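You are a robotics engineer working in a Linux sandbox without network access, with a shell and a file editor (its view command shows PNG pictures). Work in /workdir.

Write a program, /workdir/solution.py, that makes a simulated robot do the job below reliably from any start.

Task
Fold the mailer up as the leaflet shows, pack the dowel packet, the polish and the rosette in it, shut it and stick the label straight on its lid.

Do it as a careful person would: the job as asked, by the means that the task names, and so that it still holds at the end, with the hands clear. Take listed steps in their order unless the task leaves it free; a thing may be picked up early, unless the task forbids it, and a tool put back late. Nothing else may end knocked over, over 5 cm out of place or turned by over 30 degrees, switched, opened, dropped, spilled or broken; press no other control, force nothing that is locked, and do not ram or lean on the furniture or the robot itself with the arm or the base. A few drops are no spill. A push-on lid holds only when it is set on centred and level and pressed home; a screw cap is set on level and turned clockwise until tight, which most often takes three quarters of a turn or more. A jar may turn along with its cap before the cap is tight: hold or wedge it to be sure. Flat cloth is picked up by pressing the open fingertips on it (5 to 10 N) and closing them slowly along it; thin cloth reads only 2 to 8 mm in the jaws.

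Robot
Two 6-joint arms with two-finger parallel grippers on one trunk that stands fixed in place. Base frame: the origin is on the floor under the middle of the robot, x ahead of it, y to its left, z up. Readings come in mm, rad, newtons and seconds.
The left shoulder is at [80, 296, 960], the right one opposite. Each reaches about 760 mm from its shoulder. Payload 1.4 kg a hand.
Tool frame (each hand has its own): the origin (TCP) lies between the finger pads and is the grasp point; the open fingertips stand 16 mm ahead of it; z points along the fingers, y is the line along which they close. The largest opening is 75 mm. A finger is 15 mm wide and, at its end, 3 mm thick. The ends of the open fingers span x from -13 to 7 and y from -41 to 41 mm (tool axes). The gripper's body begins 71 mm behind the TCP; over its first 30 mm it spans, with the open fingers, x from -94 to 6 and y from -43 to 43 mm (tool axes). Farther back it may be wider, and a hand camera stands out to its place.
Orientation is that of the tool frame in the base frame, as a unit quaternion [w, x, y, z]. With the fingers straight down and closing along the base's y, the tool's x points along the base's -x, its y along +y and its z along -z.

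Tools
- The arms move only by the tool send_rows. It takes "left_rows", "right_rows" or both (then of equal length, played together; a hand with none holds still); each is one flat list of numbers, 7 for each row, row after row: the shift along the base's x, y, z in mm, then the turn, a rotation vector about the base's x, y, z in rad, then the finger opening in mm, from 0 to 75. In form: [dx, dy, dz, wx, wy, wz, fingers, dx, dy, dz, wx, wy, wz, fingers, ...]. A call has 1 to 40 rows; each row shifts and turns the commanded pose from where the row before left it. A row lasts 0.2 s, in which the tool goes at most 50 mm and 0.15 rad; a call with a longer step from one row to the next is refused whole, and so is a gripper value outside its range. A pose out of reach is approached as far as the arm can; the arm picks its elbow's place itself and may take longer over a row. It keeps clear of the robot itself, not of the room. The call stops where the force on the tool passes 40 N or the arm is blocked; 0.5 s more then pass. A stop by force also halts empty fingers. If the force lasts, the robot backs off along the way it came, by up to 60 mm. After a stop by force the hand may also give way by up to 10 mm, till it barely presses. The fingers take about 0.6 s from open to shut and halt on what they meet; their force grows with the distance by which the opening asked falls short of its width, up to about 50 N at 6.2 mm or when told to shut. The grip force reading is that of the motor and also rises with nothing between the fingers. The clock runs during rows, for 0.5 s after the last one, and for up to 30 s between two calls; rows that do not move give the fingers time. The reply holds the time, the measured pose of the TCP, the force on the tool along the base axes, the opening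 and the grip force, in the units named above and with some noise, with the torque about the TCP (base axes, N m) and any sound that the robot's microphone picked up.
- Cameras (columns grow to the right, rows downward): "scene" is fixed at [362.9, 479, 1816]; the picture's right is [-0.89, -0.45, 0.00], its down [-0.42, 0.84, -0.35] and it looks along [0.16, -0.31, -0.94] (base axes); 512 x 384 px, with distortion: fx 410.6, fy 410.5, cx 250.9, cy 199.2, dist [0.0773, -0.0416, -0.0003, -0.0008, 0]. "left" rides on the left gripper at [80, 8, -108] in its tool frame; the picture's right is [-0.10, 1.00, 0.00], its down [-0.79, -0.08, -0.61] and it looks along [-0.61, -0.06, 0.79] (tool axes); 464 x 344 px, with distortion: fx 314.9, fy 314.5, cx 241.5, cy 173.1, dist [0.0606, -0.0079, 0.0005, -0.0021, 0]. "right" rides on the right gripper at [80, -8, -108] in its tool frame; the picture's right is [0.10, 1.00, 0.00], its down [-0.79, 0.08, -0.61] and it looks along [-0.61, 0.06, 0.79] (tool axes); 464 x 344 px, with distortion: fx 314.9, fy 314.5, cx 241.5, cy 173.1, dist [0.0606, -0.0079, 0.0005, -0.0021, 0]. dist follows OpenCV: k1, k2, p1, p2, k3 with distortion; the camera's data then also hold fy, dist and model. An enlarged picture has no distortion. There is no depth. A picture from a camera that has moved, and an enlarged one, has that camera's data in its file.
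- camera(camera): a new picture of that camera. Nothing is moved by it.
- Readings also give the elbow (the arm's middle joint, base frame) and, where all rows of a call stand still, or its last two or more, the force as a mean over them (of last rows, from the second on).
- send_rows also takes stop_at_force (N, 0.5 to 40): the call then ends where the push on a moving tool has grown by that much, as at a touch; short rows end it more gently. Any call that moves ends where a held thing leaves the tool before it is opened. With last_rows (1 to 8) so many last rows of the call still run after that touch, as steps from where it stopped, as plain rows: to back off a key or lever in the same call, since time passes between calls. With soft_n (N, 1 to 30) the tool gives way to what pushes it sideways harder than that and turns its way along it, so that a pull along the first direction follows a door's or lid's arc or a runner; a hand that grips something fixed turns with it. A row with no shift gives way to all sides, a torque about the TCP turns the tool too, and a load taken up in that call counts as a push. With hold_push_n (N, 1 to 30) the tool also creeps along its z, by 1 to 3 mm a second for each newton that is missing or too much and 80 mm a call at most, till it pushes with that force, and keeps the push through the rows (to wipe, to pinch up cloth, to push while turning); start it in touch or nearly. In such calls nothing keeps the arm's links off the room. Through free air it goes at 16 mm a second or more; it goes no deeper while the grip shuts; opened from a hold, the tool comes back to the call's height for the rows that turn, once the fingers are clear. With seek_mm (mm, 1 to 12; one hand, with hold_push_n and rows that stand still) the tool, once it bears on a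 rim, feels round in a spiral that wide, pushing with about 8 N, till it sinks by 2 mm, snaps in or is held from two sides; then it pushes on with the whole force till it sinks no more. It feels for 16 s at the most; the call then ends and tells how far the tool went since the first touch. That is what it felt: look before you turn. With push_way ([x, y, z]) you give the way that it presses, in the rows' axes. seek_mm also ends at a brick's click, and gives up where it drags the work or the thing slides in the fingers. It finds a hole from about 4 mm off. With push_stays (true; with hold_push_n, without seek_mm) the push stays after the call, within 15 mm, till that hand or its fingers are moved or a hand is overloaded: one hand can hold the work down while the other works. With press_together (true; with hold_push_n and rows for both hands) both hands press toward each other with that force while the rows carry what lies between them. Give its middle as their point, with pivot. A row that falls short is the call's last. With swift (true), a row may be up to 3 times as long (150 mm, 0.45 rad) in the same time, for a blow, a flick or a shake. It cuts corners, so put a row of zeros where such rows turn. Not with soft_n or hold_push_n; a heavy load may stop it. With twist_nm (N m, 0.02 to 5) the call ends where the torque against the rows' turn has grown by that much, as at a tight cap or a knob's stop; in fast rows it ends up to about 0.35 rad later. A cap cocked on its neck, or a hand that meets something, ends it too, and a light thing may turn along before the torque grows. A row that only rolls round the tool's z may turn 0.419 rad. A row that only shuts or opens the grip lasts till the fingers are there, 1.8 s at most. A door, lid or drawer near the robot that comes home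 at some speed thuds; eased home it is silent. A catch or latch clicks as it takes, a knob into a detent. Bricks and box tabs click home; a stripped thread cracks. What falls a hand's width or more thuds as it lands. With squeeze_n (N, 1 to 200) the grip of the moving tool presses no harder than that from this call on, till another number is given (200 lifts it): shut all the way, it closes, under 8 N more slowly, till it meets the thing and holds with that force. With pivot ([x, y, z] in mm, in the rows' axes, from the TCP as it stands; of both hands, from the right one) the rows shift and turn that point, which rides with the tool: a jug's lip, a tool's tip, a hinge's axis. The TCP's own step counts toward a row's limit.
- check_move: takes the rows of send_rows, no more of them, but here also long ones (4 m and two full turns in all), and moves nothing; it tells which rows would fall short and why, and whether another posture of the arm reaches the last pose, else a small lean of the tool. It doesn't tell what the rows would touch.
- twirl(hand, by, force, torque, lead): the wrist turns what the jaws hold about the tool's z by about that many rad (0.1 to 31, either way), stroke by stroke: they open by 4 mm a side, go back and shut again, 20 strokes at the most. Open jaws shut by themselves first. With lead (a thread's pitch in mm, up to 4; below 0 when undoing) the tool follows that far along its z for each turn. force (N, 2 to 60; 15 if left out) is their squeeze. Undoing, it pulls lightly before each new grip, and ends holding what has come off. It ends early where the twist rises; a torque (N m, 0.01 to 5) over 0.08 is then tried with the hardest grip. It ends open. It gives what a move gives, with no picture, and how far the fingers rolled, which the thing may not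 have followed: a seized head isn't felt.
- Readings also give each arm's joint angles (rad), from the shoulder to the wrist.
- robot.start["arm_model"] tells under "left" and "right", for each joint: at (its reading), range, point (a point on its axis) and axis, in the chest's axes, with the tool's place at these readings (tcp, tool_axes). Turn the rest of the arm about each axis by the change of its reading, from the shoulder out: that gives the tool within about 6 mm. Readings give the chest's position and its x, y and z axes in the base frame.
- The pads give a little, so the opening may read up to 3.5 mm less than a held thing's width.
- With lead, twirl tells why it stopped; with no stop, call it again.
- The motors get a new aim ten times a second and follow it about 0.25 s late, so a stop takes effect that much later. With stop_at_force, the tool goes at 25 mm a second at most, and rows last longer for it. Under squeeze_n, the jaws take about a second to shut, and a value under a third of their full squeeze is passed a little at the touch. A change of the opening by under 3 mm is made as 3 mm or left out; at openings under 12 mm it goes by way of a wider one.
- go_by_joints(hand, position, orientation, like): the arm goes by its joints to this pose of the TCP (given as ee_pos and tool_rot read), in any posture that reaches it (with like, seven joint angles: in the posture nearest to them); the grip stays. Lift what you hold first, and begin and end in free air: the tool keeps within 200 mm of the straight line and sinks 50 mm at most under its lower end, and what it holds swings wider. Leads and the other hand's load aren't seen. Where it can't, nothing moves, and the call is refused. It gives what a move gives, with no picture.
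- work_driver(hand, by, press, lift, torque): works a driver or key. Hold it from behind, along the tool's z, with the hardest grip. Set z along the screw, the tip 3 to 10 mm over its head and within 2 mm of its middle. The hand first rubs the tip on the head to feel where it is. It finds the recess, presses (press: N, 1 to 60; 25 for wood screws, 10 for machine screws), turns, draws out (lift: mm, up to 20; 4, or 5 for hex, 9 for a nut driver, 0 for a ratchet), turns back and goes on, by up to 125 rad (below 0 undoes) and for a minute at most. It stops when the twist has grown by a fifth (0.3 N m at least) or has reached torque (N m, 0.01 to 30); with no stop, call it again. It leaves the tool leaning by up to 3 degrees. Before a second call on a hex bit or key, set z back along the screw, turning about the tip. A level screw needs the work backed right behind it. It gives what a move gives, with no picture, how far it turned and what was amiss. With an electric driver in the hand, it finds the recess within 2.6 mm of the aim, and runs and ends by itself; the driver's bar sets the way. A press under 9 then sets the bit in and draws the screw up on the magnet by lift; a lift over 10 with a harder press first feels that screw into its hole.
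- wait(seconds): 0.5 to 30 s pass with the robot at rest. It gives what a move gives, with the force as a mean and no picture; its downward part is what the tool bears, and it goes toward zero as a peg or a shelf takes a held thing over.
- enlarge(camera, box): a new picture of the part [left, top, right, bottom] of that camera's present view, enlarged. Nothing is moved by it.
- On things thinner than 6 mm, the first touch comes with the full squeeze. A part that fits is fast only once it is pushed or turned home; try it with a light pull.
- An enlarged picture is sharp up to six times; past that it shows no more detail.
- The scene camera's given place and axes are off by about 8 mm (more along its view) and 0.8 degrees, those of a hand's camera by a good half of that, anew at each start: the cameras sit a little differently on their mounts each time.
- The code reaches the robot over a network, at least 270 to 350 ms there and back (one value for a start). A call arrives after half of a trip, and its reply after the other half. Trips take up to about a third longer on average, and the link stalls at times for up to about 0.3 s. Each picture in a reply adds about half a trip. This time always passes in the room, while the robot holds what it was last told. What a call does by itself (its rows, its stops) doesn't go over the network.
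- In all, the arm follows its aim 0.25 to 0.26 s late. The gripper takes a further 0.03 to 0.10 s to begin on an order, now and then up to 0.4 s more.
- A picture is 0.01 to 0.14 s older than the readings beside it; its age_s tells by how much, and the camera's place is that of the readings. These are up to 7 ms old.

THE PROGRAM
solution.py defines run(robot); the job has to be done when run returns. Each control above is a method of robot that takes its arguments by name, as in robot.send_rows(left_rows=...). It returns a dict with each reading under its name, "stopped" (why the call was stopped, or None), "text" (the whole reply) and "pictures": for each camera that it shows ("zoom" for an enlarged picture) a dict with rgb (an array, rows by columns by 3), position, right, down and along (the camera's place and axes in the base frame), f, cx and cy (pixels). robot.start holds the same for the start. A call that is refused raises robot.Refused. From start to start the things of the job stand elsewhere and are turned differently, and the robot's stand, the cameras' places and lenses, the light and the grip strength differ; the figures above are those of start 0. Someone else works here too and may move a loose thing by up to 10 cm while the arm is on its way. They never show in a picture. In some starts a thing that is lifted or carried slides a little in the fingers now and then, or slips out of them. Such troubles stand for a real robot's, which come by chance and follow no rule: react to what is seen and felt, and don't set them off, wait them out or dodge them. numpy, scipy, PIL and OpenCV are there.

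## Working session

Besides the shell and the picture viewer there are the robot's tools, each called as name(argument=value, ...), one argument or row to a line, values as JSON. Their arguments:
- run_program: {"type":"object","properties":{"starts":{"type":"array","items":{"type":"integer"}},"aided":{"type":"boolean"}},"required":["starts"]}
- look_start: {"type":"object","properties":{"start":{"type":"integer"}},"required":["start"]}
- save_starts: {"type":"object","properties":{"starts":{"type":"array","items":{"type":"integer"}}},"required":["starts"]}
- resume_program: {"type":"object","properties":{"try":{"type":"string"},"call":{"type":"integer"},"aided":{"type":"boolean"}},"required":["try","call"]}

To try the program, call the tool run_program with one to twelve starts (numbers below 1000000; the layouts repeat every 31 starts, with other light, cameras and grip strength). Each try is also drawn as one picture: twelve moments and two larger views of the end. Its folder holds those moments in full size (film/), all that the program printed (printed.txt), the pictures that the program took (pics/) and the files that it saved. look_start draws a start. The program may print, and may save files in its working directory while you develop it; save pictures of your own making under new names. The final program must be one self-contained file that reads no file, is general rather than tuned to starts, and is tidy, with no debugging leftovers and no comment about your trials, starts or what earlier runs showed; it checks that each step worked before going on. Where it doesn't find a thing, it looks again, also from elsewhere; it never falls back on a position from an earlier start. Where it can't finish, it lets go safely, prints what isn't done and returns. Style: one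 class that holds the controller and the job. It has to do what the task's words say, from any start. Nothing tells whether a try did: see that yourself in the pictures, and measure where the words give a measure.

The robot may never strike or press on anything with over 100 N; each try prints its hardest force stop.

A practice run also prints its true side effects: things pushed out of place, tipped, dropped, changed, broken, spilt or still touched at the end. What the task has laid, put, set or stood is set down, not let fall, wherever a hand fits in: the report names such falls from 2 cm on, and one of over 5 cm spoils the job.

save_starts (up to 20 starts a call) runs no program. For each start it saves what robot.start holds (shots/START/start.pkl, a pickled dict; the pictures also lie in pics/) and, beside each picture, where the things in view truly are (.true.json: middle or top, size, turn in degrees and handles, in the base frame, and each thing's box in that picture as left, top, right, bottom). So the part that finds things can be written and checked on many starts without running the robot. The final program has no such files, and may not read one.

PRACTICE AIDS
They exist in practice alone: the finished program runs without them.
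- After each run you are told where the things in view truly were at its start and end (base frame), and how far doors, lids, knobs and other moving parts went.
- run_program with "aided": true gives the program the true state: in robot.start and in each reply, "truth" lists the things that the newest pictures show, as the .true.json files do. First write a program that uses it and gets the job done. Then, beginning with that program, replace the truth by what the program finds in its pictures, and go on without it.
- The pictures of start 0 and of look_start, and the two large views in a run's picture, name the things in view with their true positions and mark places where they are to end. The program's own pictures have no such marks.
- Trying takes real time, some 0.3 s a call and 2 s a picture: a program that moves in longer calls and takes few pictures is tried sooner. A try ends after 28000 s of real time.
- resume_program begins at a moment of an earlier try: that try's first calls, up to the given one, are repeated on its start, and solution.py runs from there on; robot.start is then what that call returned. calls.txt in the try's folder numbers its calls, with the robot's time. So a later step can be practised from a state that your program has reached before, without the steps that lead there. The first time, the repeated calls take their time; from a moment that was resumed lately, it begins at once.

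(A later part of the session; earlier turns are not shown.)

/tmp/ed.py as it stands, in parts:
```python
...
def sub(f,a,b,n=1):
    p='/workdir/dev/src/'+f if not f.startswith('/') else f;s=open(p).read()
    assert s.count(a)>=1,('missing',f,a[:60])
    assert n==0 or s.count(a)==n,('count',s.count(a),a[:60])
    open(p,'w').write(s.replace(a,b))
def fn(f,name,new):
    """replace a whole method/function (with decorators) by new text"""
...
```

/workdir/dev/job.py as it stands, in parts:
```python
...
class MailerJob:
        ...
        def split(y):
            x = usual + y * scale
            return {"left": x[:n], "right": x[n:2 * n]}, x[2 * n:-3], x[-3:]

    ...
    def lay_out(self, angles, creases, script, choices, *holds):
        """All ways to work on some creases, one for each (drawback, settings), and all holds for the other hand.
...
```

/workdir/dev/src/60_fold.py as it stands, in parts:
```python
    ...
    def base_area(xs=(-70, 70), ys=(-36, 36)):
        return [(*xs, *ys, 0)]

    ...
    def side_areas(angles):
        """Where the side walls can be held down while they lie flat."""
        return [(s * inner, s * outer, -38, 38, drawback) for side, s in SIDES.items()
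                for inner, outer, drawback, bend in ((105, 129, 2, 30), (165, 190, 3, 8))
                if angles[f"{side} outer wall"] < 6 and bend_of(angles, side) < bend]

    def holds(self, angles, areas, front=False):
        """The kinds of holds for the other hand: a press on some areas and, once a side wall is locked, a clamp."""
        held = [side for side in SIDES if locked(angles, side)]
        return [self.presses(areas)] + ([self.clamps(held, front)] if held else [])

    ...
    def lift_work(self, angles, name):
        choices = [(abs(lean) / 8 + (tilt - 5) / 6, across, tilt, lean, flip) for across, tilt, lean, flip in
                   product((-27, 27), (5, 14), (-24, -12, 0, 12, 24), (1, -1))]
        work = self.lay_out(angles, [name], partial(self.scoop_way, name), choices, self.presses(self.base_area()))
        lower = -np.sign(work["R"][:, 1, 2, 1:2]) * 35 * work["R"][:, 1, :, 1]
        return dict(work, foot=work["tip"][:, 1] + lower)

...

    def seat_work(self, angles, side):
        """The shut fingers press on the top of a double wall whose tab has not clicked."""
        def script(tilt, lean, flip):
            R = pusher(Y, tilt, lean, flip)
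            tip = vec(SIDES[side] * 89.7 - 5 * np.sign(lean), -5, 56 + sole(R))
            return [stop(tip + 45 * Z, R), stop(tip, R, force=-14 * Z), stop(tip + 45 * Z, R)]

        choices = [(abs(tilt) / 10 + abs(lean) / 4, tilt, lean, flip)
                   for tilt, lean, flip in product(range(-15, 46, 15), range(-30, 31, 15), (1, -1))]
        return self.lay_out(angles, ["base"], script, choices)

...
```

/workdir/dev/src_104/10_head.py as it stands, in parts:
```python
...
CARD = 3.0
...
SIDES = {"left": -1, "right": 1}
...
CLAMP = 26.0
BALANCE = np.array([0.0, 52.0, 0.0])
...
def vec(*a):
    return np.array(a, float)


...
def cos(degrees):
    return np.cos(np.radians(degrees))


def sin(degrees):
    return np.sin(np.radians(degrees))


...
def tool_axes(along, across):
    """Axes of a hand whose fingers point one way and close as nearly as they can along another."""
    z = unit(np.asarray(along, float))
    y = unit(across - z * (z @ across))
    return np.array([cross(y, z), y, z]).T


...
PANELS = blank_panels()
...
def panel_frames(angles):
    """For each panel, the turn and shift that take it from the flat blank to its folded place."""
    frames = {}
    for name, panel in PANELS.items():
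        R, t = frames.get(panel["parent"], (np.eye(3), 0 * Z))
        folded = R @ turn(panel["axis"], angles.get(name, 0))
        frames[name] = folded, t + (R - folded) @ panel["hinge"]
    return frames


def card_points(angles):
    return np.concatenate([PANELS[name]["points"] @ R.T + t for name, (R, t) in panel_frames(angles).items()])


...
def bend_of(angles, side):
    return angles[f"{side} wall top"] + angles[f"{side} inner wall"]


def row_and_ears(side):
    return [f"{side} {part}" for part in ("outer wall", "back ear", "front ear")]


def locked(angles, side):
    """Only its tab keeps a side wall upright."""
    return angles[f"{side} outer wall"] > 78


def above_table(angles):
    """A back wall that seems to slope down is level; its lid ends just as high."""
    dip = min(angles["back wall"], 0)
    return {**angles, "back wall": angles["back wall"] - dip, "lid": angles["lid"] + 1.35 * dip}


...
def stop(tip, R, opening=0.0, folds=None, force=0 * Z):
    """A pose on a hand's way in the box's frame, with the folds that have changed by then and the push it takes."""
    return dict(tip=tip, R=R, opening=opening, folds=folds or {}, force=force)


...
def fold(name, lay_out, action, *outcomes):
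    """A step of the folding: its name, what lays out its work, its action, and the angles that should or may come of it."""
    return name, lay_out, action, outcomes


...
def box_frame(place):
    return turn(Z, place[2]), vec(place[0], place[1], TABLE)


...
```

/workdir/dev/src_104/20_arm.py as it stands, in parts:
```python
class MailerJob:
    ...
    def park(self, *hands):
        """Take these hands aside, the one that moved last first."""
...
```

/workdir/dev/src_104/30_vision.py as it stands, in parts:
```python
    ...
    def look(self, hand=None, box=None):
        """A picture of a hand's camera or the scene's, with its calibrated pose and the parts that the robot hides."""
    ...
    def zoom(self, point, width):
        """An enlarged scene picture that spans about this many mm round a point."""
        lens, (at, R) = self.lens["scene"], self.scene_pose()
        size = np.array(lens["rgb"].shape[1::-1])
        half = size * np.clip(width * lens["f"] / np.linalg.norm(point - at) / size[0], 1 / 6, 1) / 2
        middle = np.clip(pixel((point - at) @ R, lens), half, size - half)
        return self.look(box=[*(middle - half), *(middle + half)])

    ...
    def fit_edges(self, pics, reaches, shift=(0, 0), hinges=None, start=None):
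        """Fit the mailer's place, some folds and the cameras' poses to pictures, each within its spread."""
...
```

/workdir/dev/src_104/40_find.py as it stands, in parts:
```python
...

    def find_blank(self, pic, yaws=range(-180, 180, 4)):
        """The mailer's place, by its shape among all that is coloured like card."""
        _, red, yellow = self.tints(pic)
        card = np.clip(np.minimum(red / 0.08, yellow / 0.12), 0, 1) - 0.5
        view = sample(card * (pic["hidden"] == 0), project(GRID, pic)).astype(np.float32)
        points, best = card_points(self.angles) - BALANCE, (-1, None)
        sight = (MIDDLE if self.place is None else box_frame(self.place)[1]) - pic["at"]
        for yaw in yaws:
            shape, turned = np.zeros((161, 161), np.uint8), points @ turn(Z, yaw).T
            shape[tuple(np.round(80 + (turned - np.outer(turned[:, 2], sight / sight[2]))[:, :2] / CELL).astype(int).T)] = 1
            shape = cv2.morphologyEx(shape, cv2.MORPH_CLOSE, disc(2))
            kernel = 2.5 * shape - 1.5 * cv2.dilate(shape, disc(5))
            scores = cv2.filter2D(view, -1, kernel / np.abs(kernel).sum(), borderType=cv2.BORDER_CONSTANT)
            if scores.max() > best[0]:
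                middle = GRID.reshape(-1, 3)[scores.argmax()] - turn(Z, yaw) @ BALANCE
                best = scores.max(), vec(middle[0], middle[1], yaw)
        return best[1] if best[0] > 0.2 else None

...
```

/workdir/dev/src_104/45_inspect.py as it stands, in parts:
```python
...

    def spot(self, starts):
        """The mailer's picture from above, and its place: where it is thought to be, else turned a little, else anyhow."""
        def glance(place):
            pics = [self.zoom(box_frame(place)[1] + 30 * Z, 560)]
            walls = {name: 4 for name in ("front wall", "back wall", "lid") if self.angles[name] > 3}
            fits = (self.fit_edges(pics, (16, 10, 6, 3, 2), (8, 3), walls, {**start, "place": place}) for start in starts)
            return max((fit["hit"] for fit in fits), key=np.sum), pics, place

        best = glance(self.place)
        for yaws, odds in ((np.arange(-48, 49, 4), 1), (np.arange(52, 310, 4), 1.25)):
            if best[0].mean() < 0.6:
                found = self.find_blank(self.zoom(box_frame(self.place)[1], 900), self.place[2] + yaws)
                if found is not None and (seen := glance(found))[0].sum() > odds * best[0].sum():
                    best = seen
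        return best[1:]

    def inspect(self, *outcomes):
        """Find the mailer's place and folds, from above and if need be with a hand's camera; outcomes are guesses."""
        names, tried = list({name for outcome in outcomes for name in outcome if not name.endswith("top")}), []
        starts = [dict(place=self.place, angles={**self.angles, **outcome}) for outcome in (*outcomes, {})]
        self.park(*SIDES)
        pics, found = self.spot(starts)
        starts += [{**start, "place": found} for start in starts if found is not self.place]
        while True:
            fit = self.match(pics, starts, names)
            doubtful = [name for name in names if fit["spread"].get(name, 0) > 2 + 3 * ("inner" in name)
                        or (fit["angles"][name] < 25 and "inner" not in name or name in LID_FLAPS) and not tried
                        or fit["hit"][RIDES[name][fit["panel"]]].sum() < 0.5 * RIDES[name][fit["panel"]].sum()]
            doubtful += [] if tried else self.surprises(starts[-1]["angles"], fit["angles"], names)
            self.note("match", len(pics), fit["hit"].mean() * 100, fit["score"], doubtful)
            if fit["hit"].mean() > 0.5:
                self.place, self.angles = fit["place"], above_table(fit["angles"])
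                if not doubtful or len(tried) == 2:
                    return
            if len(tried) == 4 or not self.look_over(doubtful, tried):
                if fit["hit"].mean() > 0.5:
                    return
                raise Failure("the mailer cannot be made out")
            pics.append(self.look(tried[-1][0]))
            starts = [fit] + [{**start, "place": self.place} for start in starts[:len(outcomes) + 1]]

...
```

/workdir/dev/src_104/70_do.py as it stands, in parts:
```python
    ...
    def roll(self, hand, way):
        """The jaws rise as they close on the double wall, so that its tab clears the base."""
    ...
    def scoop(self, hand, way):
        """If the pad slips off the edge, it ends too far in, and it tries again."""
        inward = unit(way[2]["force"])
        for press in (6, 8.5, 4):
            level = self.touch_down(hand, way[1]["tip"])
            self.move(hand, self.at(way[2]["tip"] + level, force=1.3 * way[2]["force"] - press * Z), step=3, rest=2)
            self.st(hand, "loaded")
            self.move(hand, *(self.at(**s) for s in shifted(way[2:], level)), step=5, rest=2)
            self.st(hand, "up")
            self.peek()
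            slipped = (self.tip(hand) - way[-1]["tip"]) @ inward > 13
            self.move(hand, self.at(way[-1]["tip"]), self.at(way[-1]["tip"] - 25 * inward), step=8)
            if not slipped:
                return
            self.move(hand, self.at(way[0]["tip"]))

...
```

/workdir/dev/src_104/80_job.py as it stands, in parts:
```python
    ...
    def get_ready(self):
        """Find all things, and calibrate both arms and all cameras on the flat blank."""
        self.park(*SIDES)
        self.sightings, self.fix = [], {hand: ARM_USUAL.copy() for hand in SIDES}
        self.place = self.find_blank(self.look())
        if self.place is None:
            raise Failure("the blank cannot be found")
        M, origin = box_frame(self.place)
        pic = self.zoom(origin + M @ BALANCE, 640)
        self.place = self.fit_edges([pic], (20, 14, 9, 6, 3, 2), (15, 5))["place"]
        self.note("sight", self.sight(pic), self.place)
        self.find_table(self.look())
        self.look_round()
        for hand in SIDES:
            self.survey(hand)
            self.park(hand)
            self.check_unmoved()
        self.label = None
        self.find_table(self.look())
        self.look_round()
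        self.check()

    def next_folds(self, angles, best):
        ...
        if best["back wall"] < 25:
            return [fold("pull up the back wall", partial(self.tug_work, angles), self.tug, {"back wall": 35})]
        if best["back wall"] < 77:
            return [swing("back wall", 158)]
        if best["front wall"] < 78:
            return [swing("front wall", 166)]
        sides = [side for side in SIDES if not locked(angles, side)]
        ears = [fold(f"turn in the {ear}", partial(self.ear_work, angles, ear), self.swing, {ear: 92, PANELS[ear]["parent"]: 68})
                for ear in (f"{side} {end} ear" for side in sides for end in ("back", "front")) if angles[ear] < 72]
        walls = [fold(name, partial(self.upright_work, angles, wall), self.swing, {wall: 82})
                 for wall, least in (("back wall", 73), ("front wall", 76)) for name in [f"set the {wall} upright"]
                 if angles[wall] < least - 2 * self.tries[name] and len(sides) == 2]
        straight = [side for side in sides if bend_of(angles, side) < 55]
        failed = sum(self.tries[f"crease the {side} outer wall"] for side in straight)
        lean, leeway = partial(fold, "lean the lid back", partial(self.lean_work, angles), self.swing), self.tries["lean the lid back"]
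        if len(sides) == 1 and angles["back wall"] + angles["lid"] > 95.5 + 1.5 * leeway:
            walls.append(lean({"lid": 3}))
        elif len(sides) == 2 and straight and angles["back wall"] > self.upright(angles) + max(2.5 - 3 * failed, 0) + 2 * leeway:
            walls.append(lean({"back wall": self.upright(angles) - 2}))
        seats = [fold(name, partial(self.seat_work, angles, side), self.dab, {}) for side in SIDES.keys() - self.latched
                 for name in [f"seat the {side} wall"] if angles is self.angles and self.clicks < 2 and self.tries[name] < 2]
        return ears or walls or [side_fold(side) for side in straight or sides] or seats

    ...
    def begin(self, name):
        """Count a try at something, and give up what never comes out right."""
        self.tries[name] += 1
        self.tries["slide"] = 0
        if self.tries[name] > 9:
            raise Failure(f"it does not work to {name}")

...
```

View /workdir/pics/a.png

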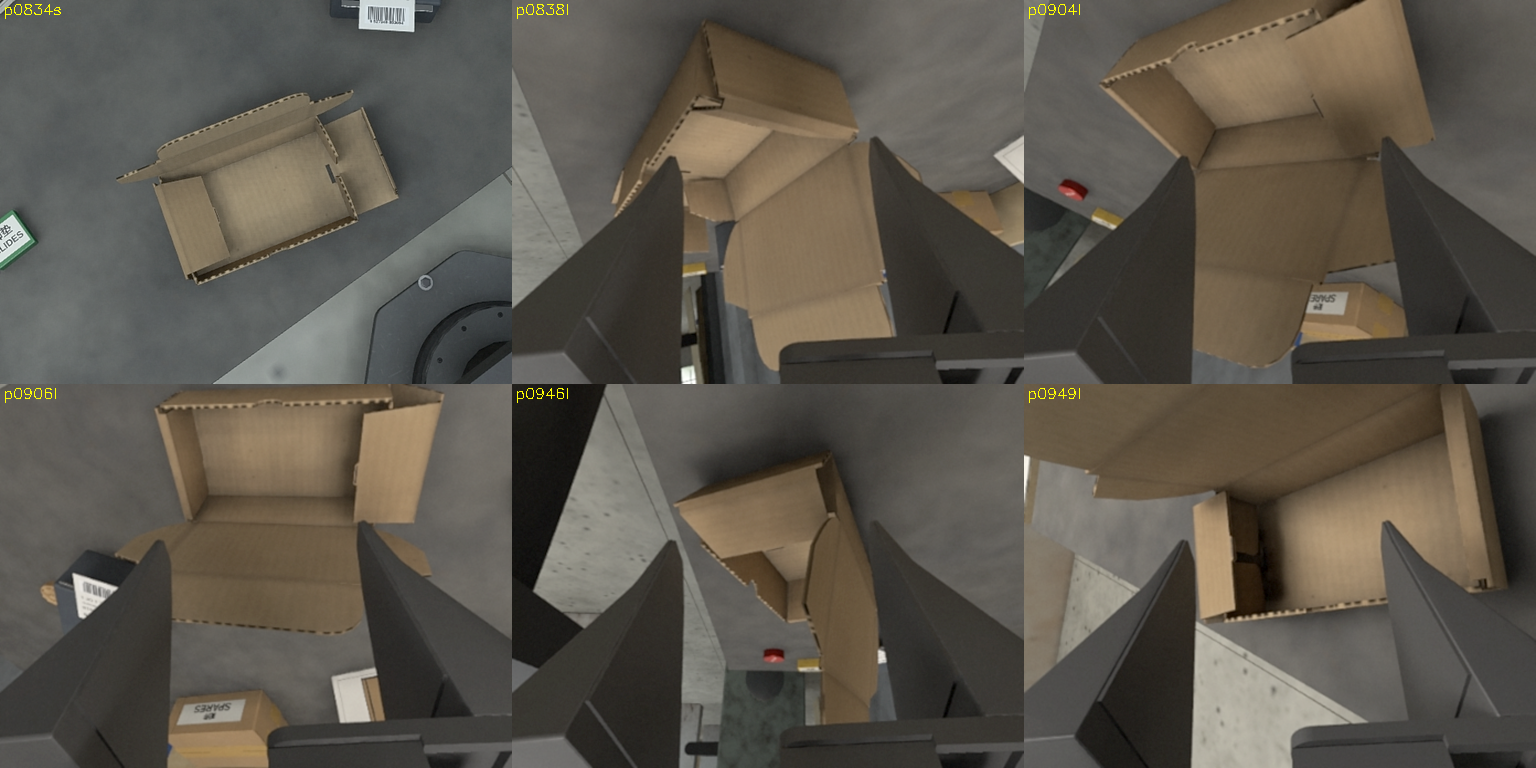

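```bash
cd /workdir/dev; cat > /tmp/f7.py <<'E'
import glob,re,sys
for d in sorted(glob.glob('/workdir/runs/10[234]_start*')):
    L=open(d+'/log.txt').read().split('\n');on=None;seen=''
    for i,l in enumerate(L):
        if ' seen ' in l:
            if on and (len(on['a'])>1 ) and sum('g' not in a for a in on['a'])>1: print(d.split('/')[-1].replace('start',''),on['s'],on['pre'],' '.join(on['a']))
            on=None;seen=l
        if '] fold roll the ' in l:
            s=l.split('fold roll the ')[1][0];a,b=seen.split('| true');v={k:x for k,x in re.findall(r'(\w+)=(-?\d+)',a)};v.update({k:x for k,x in re.findall(r'(\w+)=(-?\d+)',b)})
            on=dict(s=s,pre='/'.join(f'{v.get(k)}' for k in ('fw','bw') if k in v),a=[])
        if not on: continue
        T=re.findall(r'tipM \[(.*?)\]',l)
        if T: T=[abs(float(x)) for x in T[0].split(',')]
        if ' pinched ' in l: g=float(l.split()[-1]);on['a'].append(f'| {T[0]:.0f},{T[2]:.0f}'+(f'g{g:.0f}' if g>12 else ''))
        if ' rubbed down ' in l: on['a'][-1]=on['a'][-1].split('>')[0]+f'>{T[0]:.0f},{T[2]:.0f}'
        if ' peek ' in l and on['a']: on['a'][-1]+='('+'/'.join(re.findall(r'\b(?:fw|bw|%sow)=(\d+)'%on['s'],l))+')'
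        if 'click' in l and on['a']: on['a'].append('CLICK')
E
python3 /tmp/f7.py | grep -v "^102_\(36\|66\|74\|54\)" | cut -c1-260
```

```text
102_51 l 82/78 | 91,19(80/80/90)>90,14 | 91,20(80/81/90)>91,15 | 91,19(80/81/90)>92,14 | 91,24(80/81/90)>91,18 | 91,23(81/81/90)>92,16
102_51 l 81/81 | 87,19(81/89)>90,13 | 88,23(81/89)>89,19 | 89,23(81/90)>89,20 CLICK>88,18
102_59 l 83/79 | 91,22(83/90/83)>90,17 CLICK
102_69 l 79/86 | 91,19(80/81/89)>94,17 | 94,25(81/81/90)>94,22 | 94,24(81/81/90)>94,22 | 94,25(81/81/90)>96,21 | 94,25(81/82/90)>94,22
102_69 r 81/88 | 84,25(85/89)>88,23 CLICK>89,19
102_71 l 80/77 | 92,23(77/79/90)>93,18 | 93,24(79/80/90)>93,23 | 93,24(80/81/90)>94,23 | 93,25(80/81/90)>95,23 | 92,25(80/81/90)>92,22
102_71 l 80/80 | 84,29(81/81/90)>84,27 | 94,23(81/81/89)>94,21 | 91,23(81/81/89)>90,17 CLICK
102_71 r 88/89 | 90,22(90)>90,15 | 90,21(90)>94,15 | 90,23(90)>94,16 | 91,23(90)>92,18 | 91,23(90)>95,15
102_71 r 88/89 | 89,22(90)>89,14 | 89,22(90)>90,16 | 88,23(90)>91,18 | 89,25(90)>92,18 | 89,24(90)>92,18
102_71 r 88/89 | 88,22(90)>88,16 | 88,20(90)>92,16 | 88,23(90)>88,16 | 88,23(90)>93,16 | 89,25(90)>90,18
102_71 r 88/90 | 91,24(89)>95,19 | 92,25(90)>94,20 | 92,25(90)>96,18 | 93,22(89)>93,15 | 92,22(89)>96,13
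103_53 l 80/80 | 90,20(82/82/89)>91,14 CLICK
103_53 r 89/88 | 84,24g22(88) | 89,26(90)>89,23 CLICK>88,14
103_54 l 77/82 | 90,20(79/90)>92,13 | 91,22(80/90)>92,10 | 91,23(80/90)>93,11 | 91,24(80/90)>91,12 | 91,23(80/90)>93,16 | 90,22(80/90)>92,11
103_54 r 80/81 | 84,25g19(88) | 89,24(90)>89,22 CLICK>92,17
103_54 l 87/88 | 88,24(89)>89,15 CLICK
103_59 l 79/74 | 90,24(79/90)>91,17 | 90,22(80/90)>91,14 | 91,22(80/90)>91,14 | 91,22(80/90)>90,15 | 90,23(80/90)>88,12 | 90,22(80/90)>89,10
103_59 r 80/80 | 90,18(89)>90,17 CLICK>91,12
103_59 l 88/94 | 88,25(89)>89,18 CLICK
103_63 l 82/77 | 89,22(81/80/89)>90,15 | 89,23(81/81/90)>90,21 CLICK>89,17
103_63 r 90/90 | 85,26g21(88) | 90,30(90)>90,27 CLICK>89,27
103_75 l 86/79 | 88,23(85/89/85)>89,17 CLICK>88,15
103_75 r 89/88 | 84,32g21(88) | 89,30(90)>89,26 CLICK>89,21
103_76 r 84/73 | 89,17(83/90/78)>86,9 | 90,18(81/89/80)>87,10 | 90,21(81/89/81)>86,12 | 90,23(81/89/81)>86,14 | 91,21(81/89/81)>88,12 | 91,22(81/89/81)>88,13
103_76 l 84/82 | 86,28g17(88) | 89,22(90)>90,21 CLICK>90,17
103_76 r 88/88 | 89,21(89)>88,9 CLICK
103_77 l 90/81 | 84,28g18(85/88/88) | 84,27g15(88/90) | 88,24(88/90)>88,21 CLICK>87,19
103_77 r 89/88 | 81,30g22(88) | 82,30g17(89) | 83,28g16(89) | 87,28(89) CLICK>87,24
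103_80 l 82/79 | 89,20(82/90/81)>92,15 CLICK>92,13
103_80 r 89/88 | 80,26g21(88) | 86,28(90)>87,26 CLICK>89,24
104_78 l 80/76 | 91,18(80/79/90)>93,11 | 92,22(81/81/90)>93,18 | 91,19(81/81/90)>92,13 | 92,20(81/82/89)>93,16 | 92,18(81/82/89)>91,15 | 92,18(81/82/89)>91,14
104_78 r 89/88 | 83,30g19(88) | 87,26(90)>84,18 CLICK
104_79 r 81/86 | 90,30(73/90/75)>89,29 | 91,28(73/90/74)>90,28 | 91,26(72/90/73)>92,25 | 92,26(72/90/73)>92,25 | 91,25(72/90/71)>91,24 | 93,24(71/90/70)>94,24
104_79 r 83/78 | 87,33(90)>90,27 | 88,32(90)>87,26 | 87,31(90)>90,24 | 87,30(90)>90,23 | 87,28(90)>90,21 | 87,28(90)>90,21
104_81 l 80/78 | 93,19(77/79/90)>95,12 | 94,18(79/80/90)>95,12 | 94,20(80/81/90)>94,10 | 93,20(80/81/90)>95,12 | 93,19(80/81/90)>94,12 | 93,20(80/81/90)>96,13
104_81 r 79/80 | 84,24(89) CLICK>86,14
104_81 l 90/96 | 87,29(87)>89,18 | 87,26(87)>89,18 | 87,25(87)>88,17 | 88,25(86)>89,17 | 87,25(87)>88,17 | 86,26(88)>88,16
104_81 l 88/88 | 91,26(87)>93,16 | 91,24(88)>94,16 | 92,23(87)>94,13 | 92,23(87)>94,13 | 92,23(87)>94,12 | 92,22(87)>95,12
104_81 l 89/97 | 88,29(87)>89,20 | 89,26(86)>91,18 | 89,26(86)>92,19 | 88,27(87)>90,19 | 88,27(88)>90,19 | 88,26(87)>89,18
104_83 l 82/79 | 89,22(82/90)>89,19 CLICK>88,17
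104_83 r 88/88 | 81,25g22(88) | 87,25(89) CLICK>87,21
104_87 l 83/81 | 90,24(89/83/83)>90,18 CLICK>90,15
104_87 r 89/88 | 90,22(88/89) CLICK>90,18
104_88 l 79/79 | 92,26(79/90/80)>91,18 | 88,24(81/90/81)>88,16 | 88,23(82/89/82)>88,23 CLICK>88,21
104_88 r 88/88 | 82,29g21(89) | 86,29(90)>88,26 CLICK>87,21
104_89 l 84/75 | 91,27(84/78/90)>88,17 | 88,23(84/81/89)>88,17 CLICK>88,14
104_89 r 89/88 | 81,30g23(89) | 88,27(89) CLICK>89,21
104_95 l 81/85 | 88,21(89/81/81)>90,16 | 89,24(90/81/81)>90,21 CLICK>91,19
104_95 r 89/88 | 81,27g22(88) | 84,30g13(90) | 87,24(90)>86,22 CLICK>88,16
```

```bash
cd /workdir/dev; sed -n '/def ear_work/,/^    def /p;/def wing_work/,/^    def /p;/def upright_work/,/^    def /p' src/60_fold.py | grep -v "^    def roll_work"; sed -n '/def lay_out/,/^    def /p;/def choose/,/^    def /p' src/50_plan.py
```

```text
    def upright_work(self, angles, name):
        """A creased wall that has been pushed back is pushed upright: the back wall by way of a wing of its lid."""
        if name == "front wall":
            return self.swing_work(angles, name, 93)

        def script(side, tilt, lean, flip):
            R, way = pusher(-Y, tilt, -SIDES[side] * lean, flip), []
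            for angle in np.linspace(angles[name] - 3, self.upright(angles) - 0.5, 6):
                tip, normal = touching({**angles, name: angle}, f"{side} wing", vec(SIDES[side] * 106, 165, 0), R, 0)
                way.append(stop(tip, R, 0, {name: angle}, 0.4 * normal))
            return [stop(way[0]["tip"] + 10 * Y - back * R[:, 2], R) for back in (45, 0)] + way

        choices = [(abs(lean - 50) / 10, side, tilt, lean, flip)
                   for side, tilt, lean, flip in product(SIDES, (-10, 5, 20, 35), (20, 35, 50, 65), (1, -1))]
        return self.lay_out(angles, [name], script, choices, self.presses(self.base_area() + self.side_areas(angles)))

    @staticmethod
    def flap_way(angles, name, top, along, reach, lever, gives, slope, veer, roll):
    def ear_work(self, angles, name):
        script = partial(self.flap_way, angles, name, 158, 1.05 * PANELS[name]["hinge"][1], 31, 31, (6, 0, -10))
        choices = self.flap_choices((30, 42, 55, 70), ((0, 0), (0, 30), (-20, -20), (-20, 10), (15, 35)))
        return self.lay_out(angles, [name], script, choices, *self.holds(angles, self.base_area() + self.side_areas(angles)))

    def wing_work(self, angles, name):
    def wing_work(self, angles, name):
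        """The fingers come from the front and begin on the wing's edge, for the lid yields first to a push nearer in."""
        script = partial(self.flap_way, angles, name, 163, 149, 31, 26, (10, 0, -17))
        choices = self.flap_choices((15, 23, 31, 42), ((42, 42), (42, 25), (52, 52), (35, 55), (32, 32)))
        cards = [card_points({**pushed_back(angles), name: angle}) for angle in np.linspace(angles[name], 163, 10)]
        return dict(self.lay_out(angles, [name], script, choices), holds=self.clear_of([self.clamps(SIDES, True)], cards))

    def lay_out(self, angles, creases, script, choices, *holds):
        """All ways to work on some creases, one for each (drawback, settings), and all holds for the other hand.

        Ways in which the fingers come near card that these creases do not carry count as worse."""
        ways = [script(*settings) for _, *settings in choices]
        cards = [card_points({**angles, **s["folds"]}) for s in ways[0]]
        work = {key: np.array([[s[key] for s in way] for way in ways], float) for key in ("tip", "R", "opening", "force")}
        gap, carried = np.full(len(ways), 7.0), np.any([RIDES[name] for name in creases], 0)[SOURCE]
        for i, card in enumerate(cards):
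            card = cKDTree(card[~carried & (card[:, 2] > 2 * CARD)])
            gap = np.minimum(gap, finger_gap(card, *(work[key][:, i] for key in ("tip", "R", "opening"))))
        cost = [choice[0] for choice in choices] + (7 - gap) ** 2
        return dict(work, settings=choices, ways=ways, cards=[cKDTree(card) for card in cards], hands=dict.fromkeys(SIDES, True),
                    cost=cost - max(cost.min() - 5, 0), holds=holds and self.clear_of(holds, cards), unheld=0, weight=1, gap=gap)

    @staticmethod
    def presses(areas, height=CARD, count=12000):
    def choose(self, work, place):
        """The best hand, way and hold for a piece of work at a place, or None."""
        holds, best, (M, origin) = work["holds"], dict(score=-np.inf), box_frame(place)
        for hand, allowed in work["hands"].items():
            k, spare, balls = self.rate(hand, work, place, allowed)
            if len(k) and holds:
                j, free, others = self.rate(OTHER[hand], holds, place)
                if not len(j):
                    continue
                first = np.argsort(holds["cost"][j] - np.minimum(free, 15))[:300]
                j, free, others = j[first], free[first], others[first]
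                q = self.solve(OTHER[hand], origin + holds["tip"][j, 0] @ M.T, M @ holds["R"][j, 0])[0]
                give, hardest = self.pressing(OTHER[hand], q)
            merits = np.minimum(spare, 15) - work["cost"][k]
            for i in np.argsort(-merits)[:12]:
                plan = dict(settings=work["settings"][k[i]], hand=hand, way=work["ways"][k[i]], score=merits[i])
                if merits[i] <= best["score"]:
                    break
                if not holds:
                    best = plan
                    continue
                path = balls[i, work["unheld"]:]
                apart = np.minimum(gaps_between(others[:, 0], path).min(1) - 6, free)
                pressed = holds["pressed"][j]
                press = pressed * needed_press(holds["tip"][j, 0], holds["opening"][j, 0], work["tip"][k[i]], work["force"][k[i]])
                force = pressed * np.minimum(np.clip(1.7 * press, 15, 22), hardest)
                scores = merits[i] + np.minimum(apart, 15) - 15 - holds["cost"][j] - np.maximum(press - 0.55 * force, 0)
                scores[(apart < 3) | (press > 1.1 * force)] = -np.inf
                for n in np.argsort(-scores)[:8]:
                    if scores[n] <= best["score"]:
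                        break
                    hold = [stop(tip, holds["R"][j[n], 0], holds["opening"][j[n], 0]) for tip in holds["tip"][j[n]]]
                    # The robot keeps the arms clear of itself as they are commanded, not as they stand.
                    sunk = self.balls(OTHER[hand], q[n] + force[n] * give[n], 0.0)
                    if np.minimum(self.clearance(sunk) - RADII, gaps_between(sunk, path))[22:UPPER_ARM].min() > 0:
                        best = dict(plan, hold=hold, press=force[n], score=scores[n])
        return best if "way" in best else None

    def pressing(self, hand, q):
```

```bash
cd /workdir/dev; sed -n '/def rate/,/^    def /p' src/50_plan.py; sed -n '/def flap_way/,/^    def ear_work/p' src/60_fold.py; grep -h -A1 "fold turn in the .* back ear [0-9-]" /workdir/runs/10[234]_start*/log.txt | grep "\] plan" | sed 's/.*plan \([lr]\)[a-z]* ([^,]*,/\1 /; s/) \(-\?[0-9.]*\) \[.*/ \1/' | awk '{s=$NF; $NF=""; a[$0]=a[$0]" "s} END{for(k in a) print k":"a[k]}' | sort
```

```text
    def rate(self, hand, options, place, allowed=True):
        """The options that this hand can do at a place: their numbers, their room to spare and the arm's balls."""
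        M, origin = box_frame(place)
        q, slack = self.solve(hand, origin + options["tip"] @ M.T, M @ options["R"])
        footing = self.footing(options, M, origin)
        k = np.flatnonzero((slack.min(1) > 0.07) & (footing > 3) & allowed)
        balls, spare = self.balls(hand, q[k], options["opening"][k]), np.minimum(80 * slack[k].min(1), footing[k])
        for i, card in enumerate(options["cards"]):
            spare = np.minimum(spare, self.gaps(balls[:, i], card, place, touch=TOUCH).min(1))
        return k[spare > 3], spare[spare > 3], balls[spare > 3]

    def choose(self, work, place):
    def flap_way(angles, name, top, along, reach, lever, gives, slope, veer, roll):
        """The shut fingers sweep an ear or a wing round toward the panel that bears it, which gives way a little."""
        panel, rest, wall = PANELS[name], angles[name], PANELS[name]["parent"]
        point, inward = vec(panel["hinge"][0], along, 0) + reach * panel["out"], -PANELS[wall]["out"]
        way = []
        for angle in np.linspace(rest, top, 10):
            give = np.interp(angle - rest, (0, 15), (0, 1)) * np.interp(angle, (20, 90, 150), gives)
            folds = {name: angle, wall: angles[wall] + give}
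            R = tool_axes(-panel["out"] * cos(slope) - Z * sin(slope), inward) @ turn(Z, roll)
            R = turn(cross(panel["out"], inward), np.interp(angle, (30, 130), veer)) @ R
            tip, normal = touching({**angles, **folds}, name, point, R, 0)
            way.append(stop(tip, R, 0, folds, normal * spring(name, rest, angle) / lever))
        first = way[0]
        outside = first["tip"] + 10 * (panel["out"] * sin(rest) - inward * cos(rest))
        return [stop(outside - back * first["R"][:, 2], first["R"]) for back in (55, 0)] + way

    @staticmethod
    def flap_choices(slopes, veers):
        return [(abs(slope - slopes[2]) / 15 + abs(veer[0] - veers[0][0]) / 10 + (roll % 180 > 0), slope, veer, roll)
                for slope, veer, roll in product(slopes, veers, range(0, 360, 45))]

    def ear_work(self, angles, name):
l 30, (0, 30), 90 : 5.1 8.6
l 30, (15, 35), 90 : 8.2 2.0 3.4 8.1 8.1
l 42, (0, 0), 270 : 7.5 -1.8 -2.3
l 42, (15, 35), 0 : 8.1 7.0
l 42, (15, 35), 225 : -4.3
l 42, (15, 35), 270 : -5.6
l 42, (15, 35), 45 : -1.0
l 55, (0, 30), 0 : 6.7 9.3 8.4
l 55, (0, 30), 135 : 11.6
l 55, (0, 30), 225 : 13.8 12.3 11.9
l 55, (15, 35), 0 : -1.2
l 55, (15, 35), 180 : 4.0
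l 55, (15, 35), 45 : 8.5
r 30, (0, 30), 90 : 10.3 10.5 10.2 5.9 10.6
r 30, (15, 35), 90 : 3.3 3.8 4.7
r 42, (-20, -20), 270 : -1.8
r 42, (-20, 10), 315 : 1.1
r 42, (0, 0), 270 : 4.1 10.3 8.6 11.7 8.7 9.1 -2.1 10.5
r 42, (0, 0), 315 : 6.0
r 42, (0, 30), 0 : 2.1
r 42, (0, 30), 315 : 0.9 10.9 12.4
r 42, (0, 30), 90 : 6.7
r 42, (15, 35), 45 : -1.1 2.9 3.8
r 42, (15, 35), 90 : 9.3 8.7
r 55, (0, 30), 315 : 3.8 2.5
r 55, (15, 35), 135 : 5.8
r 70, (15, 35), 45 : 1.2
```

```bash
cd /workdir/dev; cat > /tmp/p1.py <<'E'
import sys; sys.path.insert(0,'/workdir/dev')
from ed import *
sub('60_fold.py','''(abs(lean) / 8 + (tilt - 5) / 6, across, tilt, lean, flip) for across, tilt, lean, flip in
                   product((-27, 27), (5, 14), (-24, -12, 0, 12, 24), (1, -1))]''','''(abs(lean) / 8 + tilt - 5, across, tilt, lean, flip) for across, tilt, lean, flip in
                   product((-27, 27), (5, 8), (-24, -12, 0, 12, 24), (1, -1))]''')
sub('70_do.py','for press in (6, 8.5, 4):','for press in np.roll((6, 8.5, 4), self.repeats):')
sub('80_job.py','''        self.tries[name] += 1
        self.tries["slide"] = 0
''','''        self.repeats = self.tries[name]
        self.tries[name] += 1
        self.tries["slide"] = 0
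''')
sub('10_head.py','''        frames[name] = folded, t + (R - folded) @ panel["hinge"]
''','''        rocks = name == "base" and angles.get(name, 0) < 0
        frames[name] = folded, t + (R - folded) @ PANELS["back wall" if rocks else name]["hinge"]
''')
sub('10_head.py','''    """A back wall that seems to slope down is level; its lid ends just as high."""''','''    """The folds once the base is held down. A back wall that seems to slope down is level; its lid ends just as high."""''')
sub('10_head.py','return {**angles, "back wall": angles["back wall"] - dip,','return {**angles, "base": 0, "back wall": angles["back wall"] - dip,')
fn('45_inspect.py','spot','''    def spot(self, starts):
        """The mailer's picture from above, and where else it may be: turned a little, with its lid bent, or anyhow."""
        def glance(place, *guesses):
            pics = [self.zoom(box_frame(place)[1] + 30 * Z, 560)]
            walls = {name: 4 for name in ("front wall", "back wall", "lid") if self.angles[name] > 3}
            fits = (self.fit_edges(pics, (16, 10, 6, 3, 2), (8, 3), walls, dict(place=place, angles=angles)) for angles in guesses)
            return max((fit["hit"] for fit in fits), key=np.sum), pics, [dict(place=place, angles=angles) for angles in guesses]

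        guesses, near = [start["angles"] for start in starts], np.arange(-48, 49, 4)
        best = *glance(self.place, *guesses)[:2], []
        crease = "lid" if any(locked(self.angles, side) for side in SIDES) else "back wall"
        for yaws, bend, odds in ((near, 0, 1), (near, -15, 1.1), (near, 15, 1.1), (near, -30, 1.1), (np.arange(52, 310, 4), 0, 1.25)):
            if best[0].mean() < 0.6 and (not bend or self.angles["back wall"] > 35):
                angles = {**self.angles, crease: self.angles[crease] + bend}
                found = self.find_blank(self.zoom(box_frame(self.place)[1], 900), angles, self.place[2] + yaws)
                if found is not None and (seen := glance(found, *([angles] if bend else guesses)))[0].sum() > odds * best[0].sum():
                    best = seen
        return best[1:]
''')
sub('45_inspect.py','''        starts = [dict(place=self.place, angles={**self.angles, **outcome}) for outcome in (*outcomes, {})]
        self.park(*SIDES)
        pics, found = self.spot(starts)
        starts += [{**start, "place": found} for start in starts if found is not self.place]
''','''        # The lid's weight may rock the blank on a back wall that is only slightly creased.
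        rocked = [{"base": -angle, "back wall": angle, "lid": 0} for angle in (7, 11, 15, 20)
                  if self.tries["lift the lid"] and self.best["back wall"] < 25]
        guesses = [{**self.angles, **outcome, **rock} for rock in (*rocked, {}) for outcome in (*outcomes, {})
                   if not rock or "back wall" not in outcome]
        starts = [dict(place=self.place, angles=angles) for angles in guesses]
        self.park(*SIDES)
        pics, elsewhere = self.spot(starts)
        starts = elsewhere + starts
''')
sub('45_inspect.py','''[{**start, "place": self.place} for start in starts[:len(outcomes) + 1]]''','''[dict(place=self.place, angles=angles) for angles in guesses]''')
sub('40_find.py' if 'def find_blank' in open('/workdir/dev/src/40_find.py').read() else '30_vision.py','def find_blank(self, pic, yaws=range(-180, 180, 4)):','def find_blank(self, pic, angles, yaws=range(-180, 180, 4)):')
sub('40_find.py' if 'def find_blank' in open('/workdir/dev/src/40_find.py').read() else '30_vision.py','points, best = card_points(self.angles) - BALANCE','points, best = card_points(angles) - BALANCE')
sub('80_job.py','self.find_blank(self.look())','self.find_blank(self.look(), self.angles)')
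sub('80_job.py','''for ear in (f"{side} {end} ear" for side in sides for end in ("back", "front")) if angles[ear] < 72]''','''for side in sides for ear in row_and_ears(side)[1:]
                if angles[ear] < 72 and (angles[f"{side} outer wall"] < 35 or bend_of(angles, side) < 55)]''')
sub('80_job.py','''        walls = [fold(name, partial(self.upright_work, angles, wall), self.swing, {wall: 82})
                 for wall, least in (("back wall", 73), ("front wall", 76)) for name in [f"set the {wall} upright"]
                 if angles[wall] < least - 2 * self.tries[name] and len(sides) == 2]
        straight = [side for side in sides if bend_of(angles, side) < 55]
''','''        straight = [side for side in sides if bend_of(angles, side) < 55]
        walls = [fold(name, partial(self.upright_work, angles, wall), self.swing, {wall: 82})
                 for wall, least in (("back wall", 73), ("front wall", 76 if straight else 83)) for name in [f"set the {wall} upright"]
                 if angles[wall] < least - 2 * self.tries[name] and len(sides) == 2]
        wings = [fold(f"bend the {wing} back", partial(self.unbend_work, angles, wing), self.tug, {wing: 5}, {wing: angles[wing] / 2})
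                 for side in sides for wing in [f"{side} wing"] if angles[wing] > 25 + 5 * self.tries[f"bend the {wing} back"]]
''')
sub('80_job.py','return ears or walls or [side_fold','return wings or ears or walls or [side_fold')
sub('60_fold.py','''    def seat_work(self, angles, side):''','''    def unbend_work(self, angles, name):
        """A wing that has been bent in too early is in a side wall's way. The jaws pinch it and turn it back."""
        out, hinge = PANELS[name]["out"], PANELS[name]["hinge"]

        def script(slope, flip):
            def pinch(angle, opening=0.0, back=0):
                axes, shift = panel_frames({**angles, name: angle})[name]
                R = axes @ tool_axes(-out * cos(slope) - Y * sin(slope), flip * Z)
                return stop(axes @ vec(hinge[0] + 18 * out[0], 156, CARD / 2) + shift - back * R[:, 2], R, opening, {name: angle})

            entry = [pinch(angles[name], CLAMP, back) for back in (70, 45, 25, 0)]
            return entry + [pinch(angle) for angle in (*np.linspace(angles[name], -15, 8), 0)] + [pinch(0, 50, 45)]

        choices = [(abs(slope - 45) / 15, slope, flip) for slope, flip in product((0, 15, 30, 45, 60, 75, 90), (1, -1))]
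        return self.lay_out(angles, [name], script, choices, *self.holds(angles, self.base_area() + self.side_areas(angles)))

    def seat_work(self, angles, side):''')
E
python3 /tmp/p1.py; grep -n "def __init__" -A22 src/20_arm.py; grep -n "find_blank" src/*.py wrap.py dry.py; sed -n '/^def stop/,/^def /p' src/10_head.py | head; cat wrap.py | cut -c1-260
```

```text
4:    def __init__(self, robot):
5-        self.robot = robot
6-        self.now = robot.start
7-        self.lens = robot.start["pictures"]
8-        self.rng = np.random.default_rng(0)
9-        self.chain, self.mount, self.fix, self.apex = {}, {}, {}, {}
10-        self.aim, self.command, self.friction, self.doubt, self.way, self.grip = {}, {}, {}, {}, {}, {}
11-        self.scene_fix, self.corrected = np.zeros(6), {hand: 0 * Z for hand in SIDES}
12-        self.sightings, self.away = [], list(SIDES)
13-        self.place, self.angles = None, dict.fromkeys(NAMES[1:], 0.0)
14-        self.best, self.tries, self.clicks = dict(self.angles), Counter(), 0
15-        self.edge, self.end, self.clutter, self.things = 0.0, -1000.0, np.zeros((0, 3)), {}
16-        self.latched, self.clamped, self.ajar = set(), None, False
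17-        self.label, self.feeder, self.packed, self.carried = None, np.zeros((0, 3)), {}, {}
18-        self.map_room()
19-        for hand in SIDES:
20-            self.chain[hand] = self.read_chain(robot.start["arm_model"][hand])
21-            self.fix[hand] = np.zeros(len(ARM_ERRORS))
22-            self.chain[hand]["zero"] += self.chain[hand]["at"] - self.solve(hand, *self.true_pose(
23-                hand, self.chain[hand]["at"])[:2])[0]
24-            self.fix[hand] = ARM_USUAL.copy()
25-            self.aim[hand], self.command[hand] = self.joints(hand), self.joints(hand)
26-            self.friction[hand], self.doubt[hand], self.way[hand] = FRICTION.copy(), np.diag(DOUBT ** 2), np.zeros(6)
src/40_find.py:16:    def find_blank(self, pic, angles, yaws=range(-180, 180, 4)):
src/45_inspect.py:102:                found = self.find_blank(self.zoom(box_frame(self.place)[1], 900), angles, self.place[2] + yaws)
src/80_job.py:17:        self.place = self.find_blank(self.look(), self.angles)
def stop(tip, R, opening=0.0, folds=None, force=0 * Z):
    """A pose on a hand's way in the box's frame, with the folds that have changed by then and the push it takes."""
    return dict(tip=tip, R=R, opening=opening, folds=folds or {}, force=force)


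def shifted(way, shift):
import pickle,json,sys,os,time,traceback,glob,subprocess
from job import *
del run
def fmt(x):
    if isinstance(x,(np.ndarray,float,np.floating)): return np.round(x,1).tolist()
    return x
LOC={'mailer':(0,0),'mailer back wall':(0,78.2),'mailer front wall':(0,-77.8),'mailer lid':(0,154.4)}
for s_,n_ in((1,'right'),(-1,'left')):
    for k_,v_ in{'back ear':(112,76.7),'front ear':(112.2,-76.6),'inner wall':(178.8,0),'outer wall':(120,0),'wall top':(149.8,0),'lid wing':(101,155.4)}.items():LOC[f'mailer {n_} {k_}']=(s_*v_[0],v_[1])
def truepose(T):
    T=[t for t in T if t['name'] in LOC and t['centre'][2]<743]
    a=np.array([complex(*LOC[t['name']]) for t in T]);b=np.array([complex(*t['centre'][:2]) for t in T])
    z=((b-b.mean())*np.conj(a-a.mean())).sum();z/=abs(z);o=b.mean()-z*a.mean();return vec(o.real,o.imag,np.degrees(np.angle(z)))
STD={'time','chest position','chest axes'}|{h+'_'+k for h in SIDES for k in('ee_pos','tool_rot','wrist_force','moment','gripper_width','grip_force','joint angles','elbow')}
def short(n): return ''.join(w[0] for w in n.split())
def pname(t): return t['name'][7:].replace('lid wing','wing').replace('lid tuck','tuck').replace('tuck flap','tuck')
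def upgrade(s):
    for k,v in dict(away=['right','left'],corrected={h:0*Z for h in SIDES},best=dict(s.angles),tries=Counter(),clicks=0,latched=set(),clamped=None,ajar=False,packed={},carried={}).items(): s.__dict__.setdefault(k,v)
class Dev(MailerJob):
    def __init__(s,robot,resume=None):
        f=open('log.txt','w')
        if resume:
            s.__dict__.update(pickle.load(open(glob.glob(f'/workdir/runs/{resume[0]}*/st_{resume[1]}.pkl')[0],'rb')));s.robot=robot
            if s.feeder is None: s.feeder=np.zeros((0,3))
            s.map_room();upgrade(s)
            if 'friction' not in s.__dict__: s.friction={h:FRICTION.copy() for h in SIDES};s.doubt={h:np.diag(DOUBT**2) for h in SIDES}
        else:
            s.n=0;s.truth={};s.fresh=[];super().__init__(robot);s.upd(robot.start)
        s.f=f;s.keep=True
    def upd(s,r):
        if r.get('truth'): s.fresh=[t['name'] for t in r['truth']]
        for t in r.get('truth') or []: s.truth[t['name']]=t
    def say(s,*a): print(f'[{s.n}]',*map(fmt,a),file=s.f,flush=True)
    note=say
    def mark(s,name=''):
        pickle.dump({**{k:v for k,v in s.__dict__.items() if k not in('robot','f','room','quorum')},'clutter':s.clutter.astype(np.float32),'now':{k:v for k,v in s.now.items() if k!='pictures'},'lens':{c:{k:(v if k!='rgb' else np.zeros((*v.shape[:2],0))) for k,
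    def call(s,name,**k):
        if s.now['time']>getattr(s,'cap',1e9): raise TimeoutError('cap')
        if s.n%10==0 and len(glob.glob('/workdir/dev/dead/*'))>=getattr(s,'quorum',lambda t:99)(s.now['time']): raise TimeoutError('quorum')
        before={h:s.joints(h) for h in SIDES};r=super().call(name,**k);s.n+=1;s.upd(r)
        if name=='send_rows' and getattr(s,'verbose',0):
            for h in SIDES:
                if h+'_rows' in k:
                    D=lambda a:' '.join(f'{v:5.2f}' for v in np.degrees(a));q=s.joints(h);M,o=box_frame(s.place)
                    s.say(h[0],len(k[h+'_rows'])//7,'dq',D(q-before[h]),'| lag',D(s.command[h]-q),'| e',D(s.aim[h]-s.links(h)),'| w',D(s.friction[h]),(s.pose(h)[0]-s.goal(h)[0])@M)
        if r.get('stopped'): s.say('STOPPED',r['stopped'])
        for l in r['text'].split('\n'):
            if name=='send_rows' and l.split(':')[0] not in STD and 'joints allow' not in l and 'mean force' not in l and 'stops so far' not in l and 'stopped in' not in l: s.say('TEXT',l[:300])
        return r
    def force(s,h): return np.array(s.now[h+"_wrist_force"],float)
    def look(s,hand=None,box=None):
        pic=super().look(hand,box)
        if s.keep:
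            name=f"p{s.n:04d}{(hand or 's')[0]}"
            cv2.imwrite(name+'.png',pic['rgb'][:,:,::-1])
            d={k:v for k,v in pic.items() if k not in('rgb','warmth','light','hidden')}
            d.update(hidden=cv2.imencode('.png',pic['hidden'])[1],truth={n:s.truth[n] for n in s.fresh},place=s.place,angles=dict(s.angles),poses={h:(*s.pose(h),s.width(h),s.links(h)) for h in SIDES})
            pickle.dump(d,open(name+'.pic','wb'))
        return pic
    def tang(s):
        return ' '.join(short(pname(t))+'='+str(int(t['now'])) for t in s.truth.values() if t.get('now') and t['name'] in s.fresh)
    def take_truth(s):
        for t in s.truth.values():
            if 'now' in t and pname(t) in s.angles and t['name'] in s.fresh: s.angles[pname(t)]=float(t['now'])
    def st(s,h,tag=''):
        p,R=s.pose(h);g,G=s.goal(h);M,o=box_frame(s.place)
        s.say(tag,h[0],'tipM',(p-o)@M,'err',(p-g)@M,'rerr',np.degrees(np.linalg.norm(log(R@G.T))),'F',s.force(h)@M,'g',s.width(h))
    def tq(s,h,tag=''):
        q=s.joints(h);p,R,pts,ax=s.forward(h,q);J=np.vstack([cross(ax,p-pts).T/1000,ax.T]);t=-J.T@np.r_[s.force(h),s.now[h+'_moment']];lag=s.command[h]-q
        s.say(tag,h[0],'lag',np.degrees(lag),'tq',np.round(t,2).tolist(),'K',(t/lag).round().tolist(),'F',s.force(h))
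    def W(s,p,R=None,g=None,F=None):
        M,o=box_frame(s.place)
        return (None if p is None else o+M@vec(*p),None if R is None else M@R,g,None if F is None else M@vec(*F))
    def snap(s,name='',p=(0,0,20),w=420):
        pic=s.zoom(s.W(p)[0],w);t=s.truth.get('mailer inside');s.say(name,s.tang(),'| in',t and (t.get('top'),t['yaw']));return pic
    def spy(s,h):
        pic=s.look(h);tip=s.pose(h)[0];M=box_frame(s.place)[0]
        fit=max((s.fit_edges([pic],(16,10,6,3,2),(6,4),start=dict(place=s.place+M@vec(d,0,0),angles=s.angles)) for d in(-16,0,16)),key=lambda f:f['hit'].sum())
        eye,R=fit['cameras'][0];A=R@pic['R'].T@s.pose(h)[1];c=eye+R@((tip-pic['at'])@pic['R']);low=-np.sign(A[2,1])*(s.width(h)/2+1.5)*A[:,1]
        s.say('spy',c+low,'yaw',wrap(heading(A[:,1]),180),fit['hit'].sum(),len(fit['hit']))
    def closeup(s,h):
        if getattr(s,'peeking',1): s.look(h,(170,110,310,215))
    def where(s,e): return [f.name for f in traceback.extract_tb(e.__traceback__)][1:]
    def go_on(s,first,last=99,cap=1e9,most=9):
        s.cap=s.now['time']+cap;s.most=most
        try:
            for name,step in list(s.steps().items())[first:last]:
                s.persist(step);s.mark('STEP '+name)
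            s.park(*SIDES)
        except Exception:
            s.say(traceback.format_exc());open(f'/workdir/dev/dead/{os.getpid()}_{time.time()}','w')
            try: s.cap=1e9;s.quorum=lambda t:99;s.look()
            except Exception: pass
    def begin(s,name):
        super().begin(name)
        if name in getattr(s,'stop_before',()): raise TimeoutError('stop before '+name)
        if s.tries[name]>getattr(s,'most',9): raise TimeoutError('tries '+name)
        s.watching=name in getattr(s,'watched',())
    def watch(s):
        if getattr(s,'watching',0): s.peek('')
    def peek(s,tag='peek'):
        if getattr(s,'peeking',1): s.snap(tag,w=520,p=(0,30,30))
    def check(s,*outcomes):
        t=time.process_time();s.inspect(*outcomes);s.say('seen',s.place,' '.join(f'{short(n)}={a:.0f}' for n,a in s.angles.items() if abs(a)>.5),'| true',s.tang(),s.tplace(),round(time.process_time()-t,1))
        if s.truth.get('mailer lid',{}).get('now',0)>65 and not s.packed: raise TimeoutError('lid overbent')
    def tplace(s):
        t=s.truth.get('mailer inside');m=s.truth.get('mailer');return t and (t.get('top') or t.get('centre'),t['yaw']),m and (m['centre'],m['yaw'])
def loadpic(f):
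    d=pickle.load(open(f[:-4]+'.pic','rb'));d['rgb']=cv2.imread(f[:-4]+'.png')[:,:,::-1].copy();d['hidden']=cv2.imdecode(d['hidden'],0)
    rgb=cv2.GaussianBlur(d['rgb'].astype(np.float32),(0,0),.7);d['warmth']=1.25*rgb[...,0]-rgb[...,2];d['light']=100*np.log(rgb.mean(2)+20)
    return d
def loadstate(run,n):
    s=Dev.__new__(Dev);s.__dict__.update(pickle.load(open(glob.glob(f'/workdir/runs/{run}*/st_{n}.pkl')[0],'rb')));s.f=sys.stdout;upgrade(s);s.map_room();return s
```

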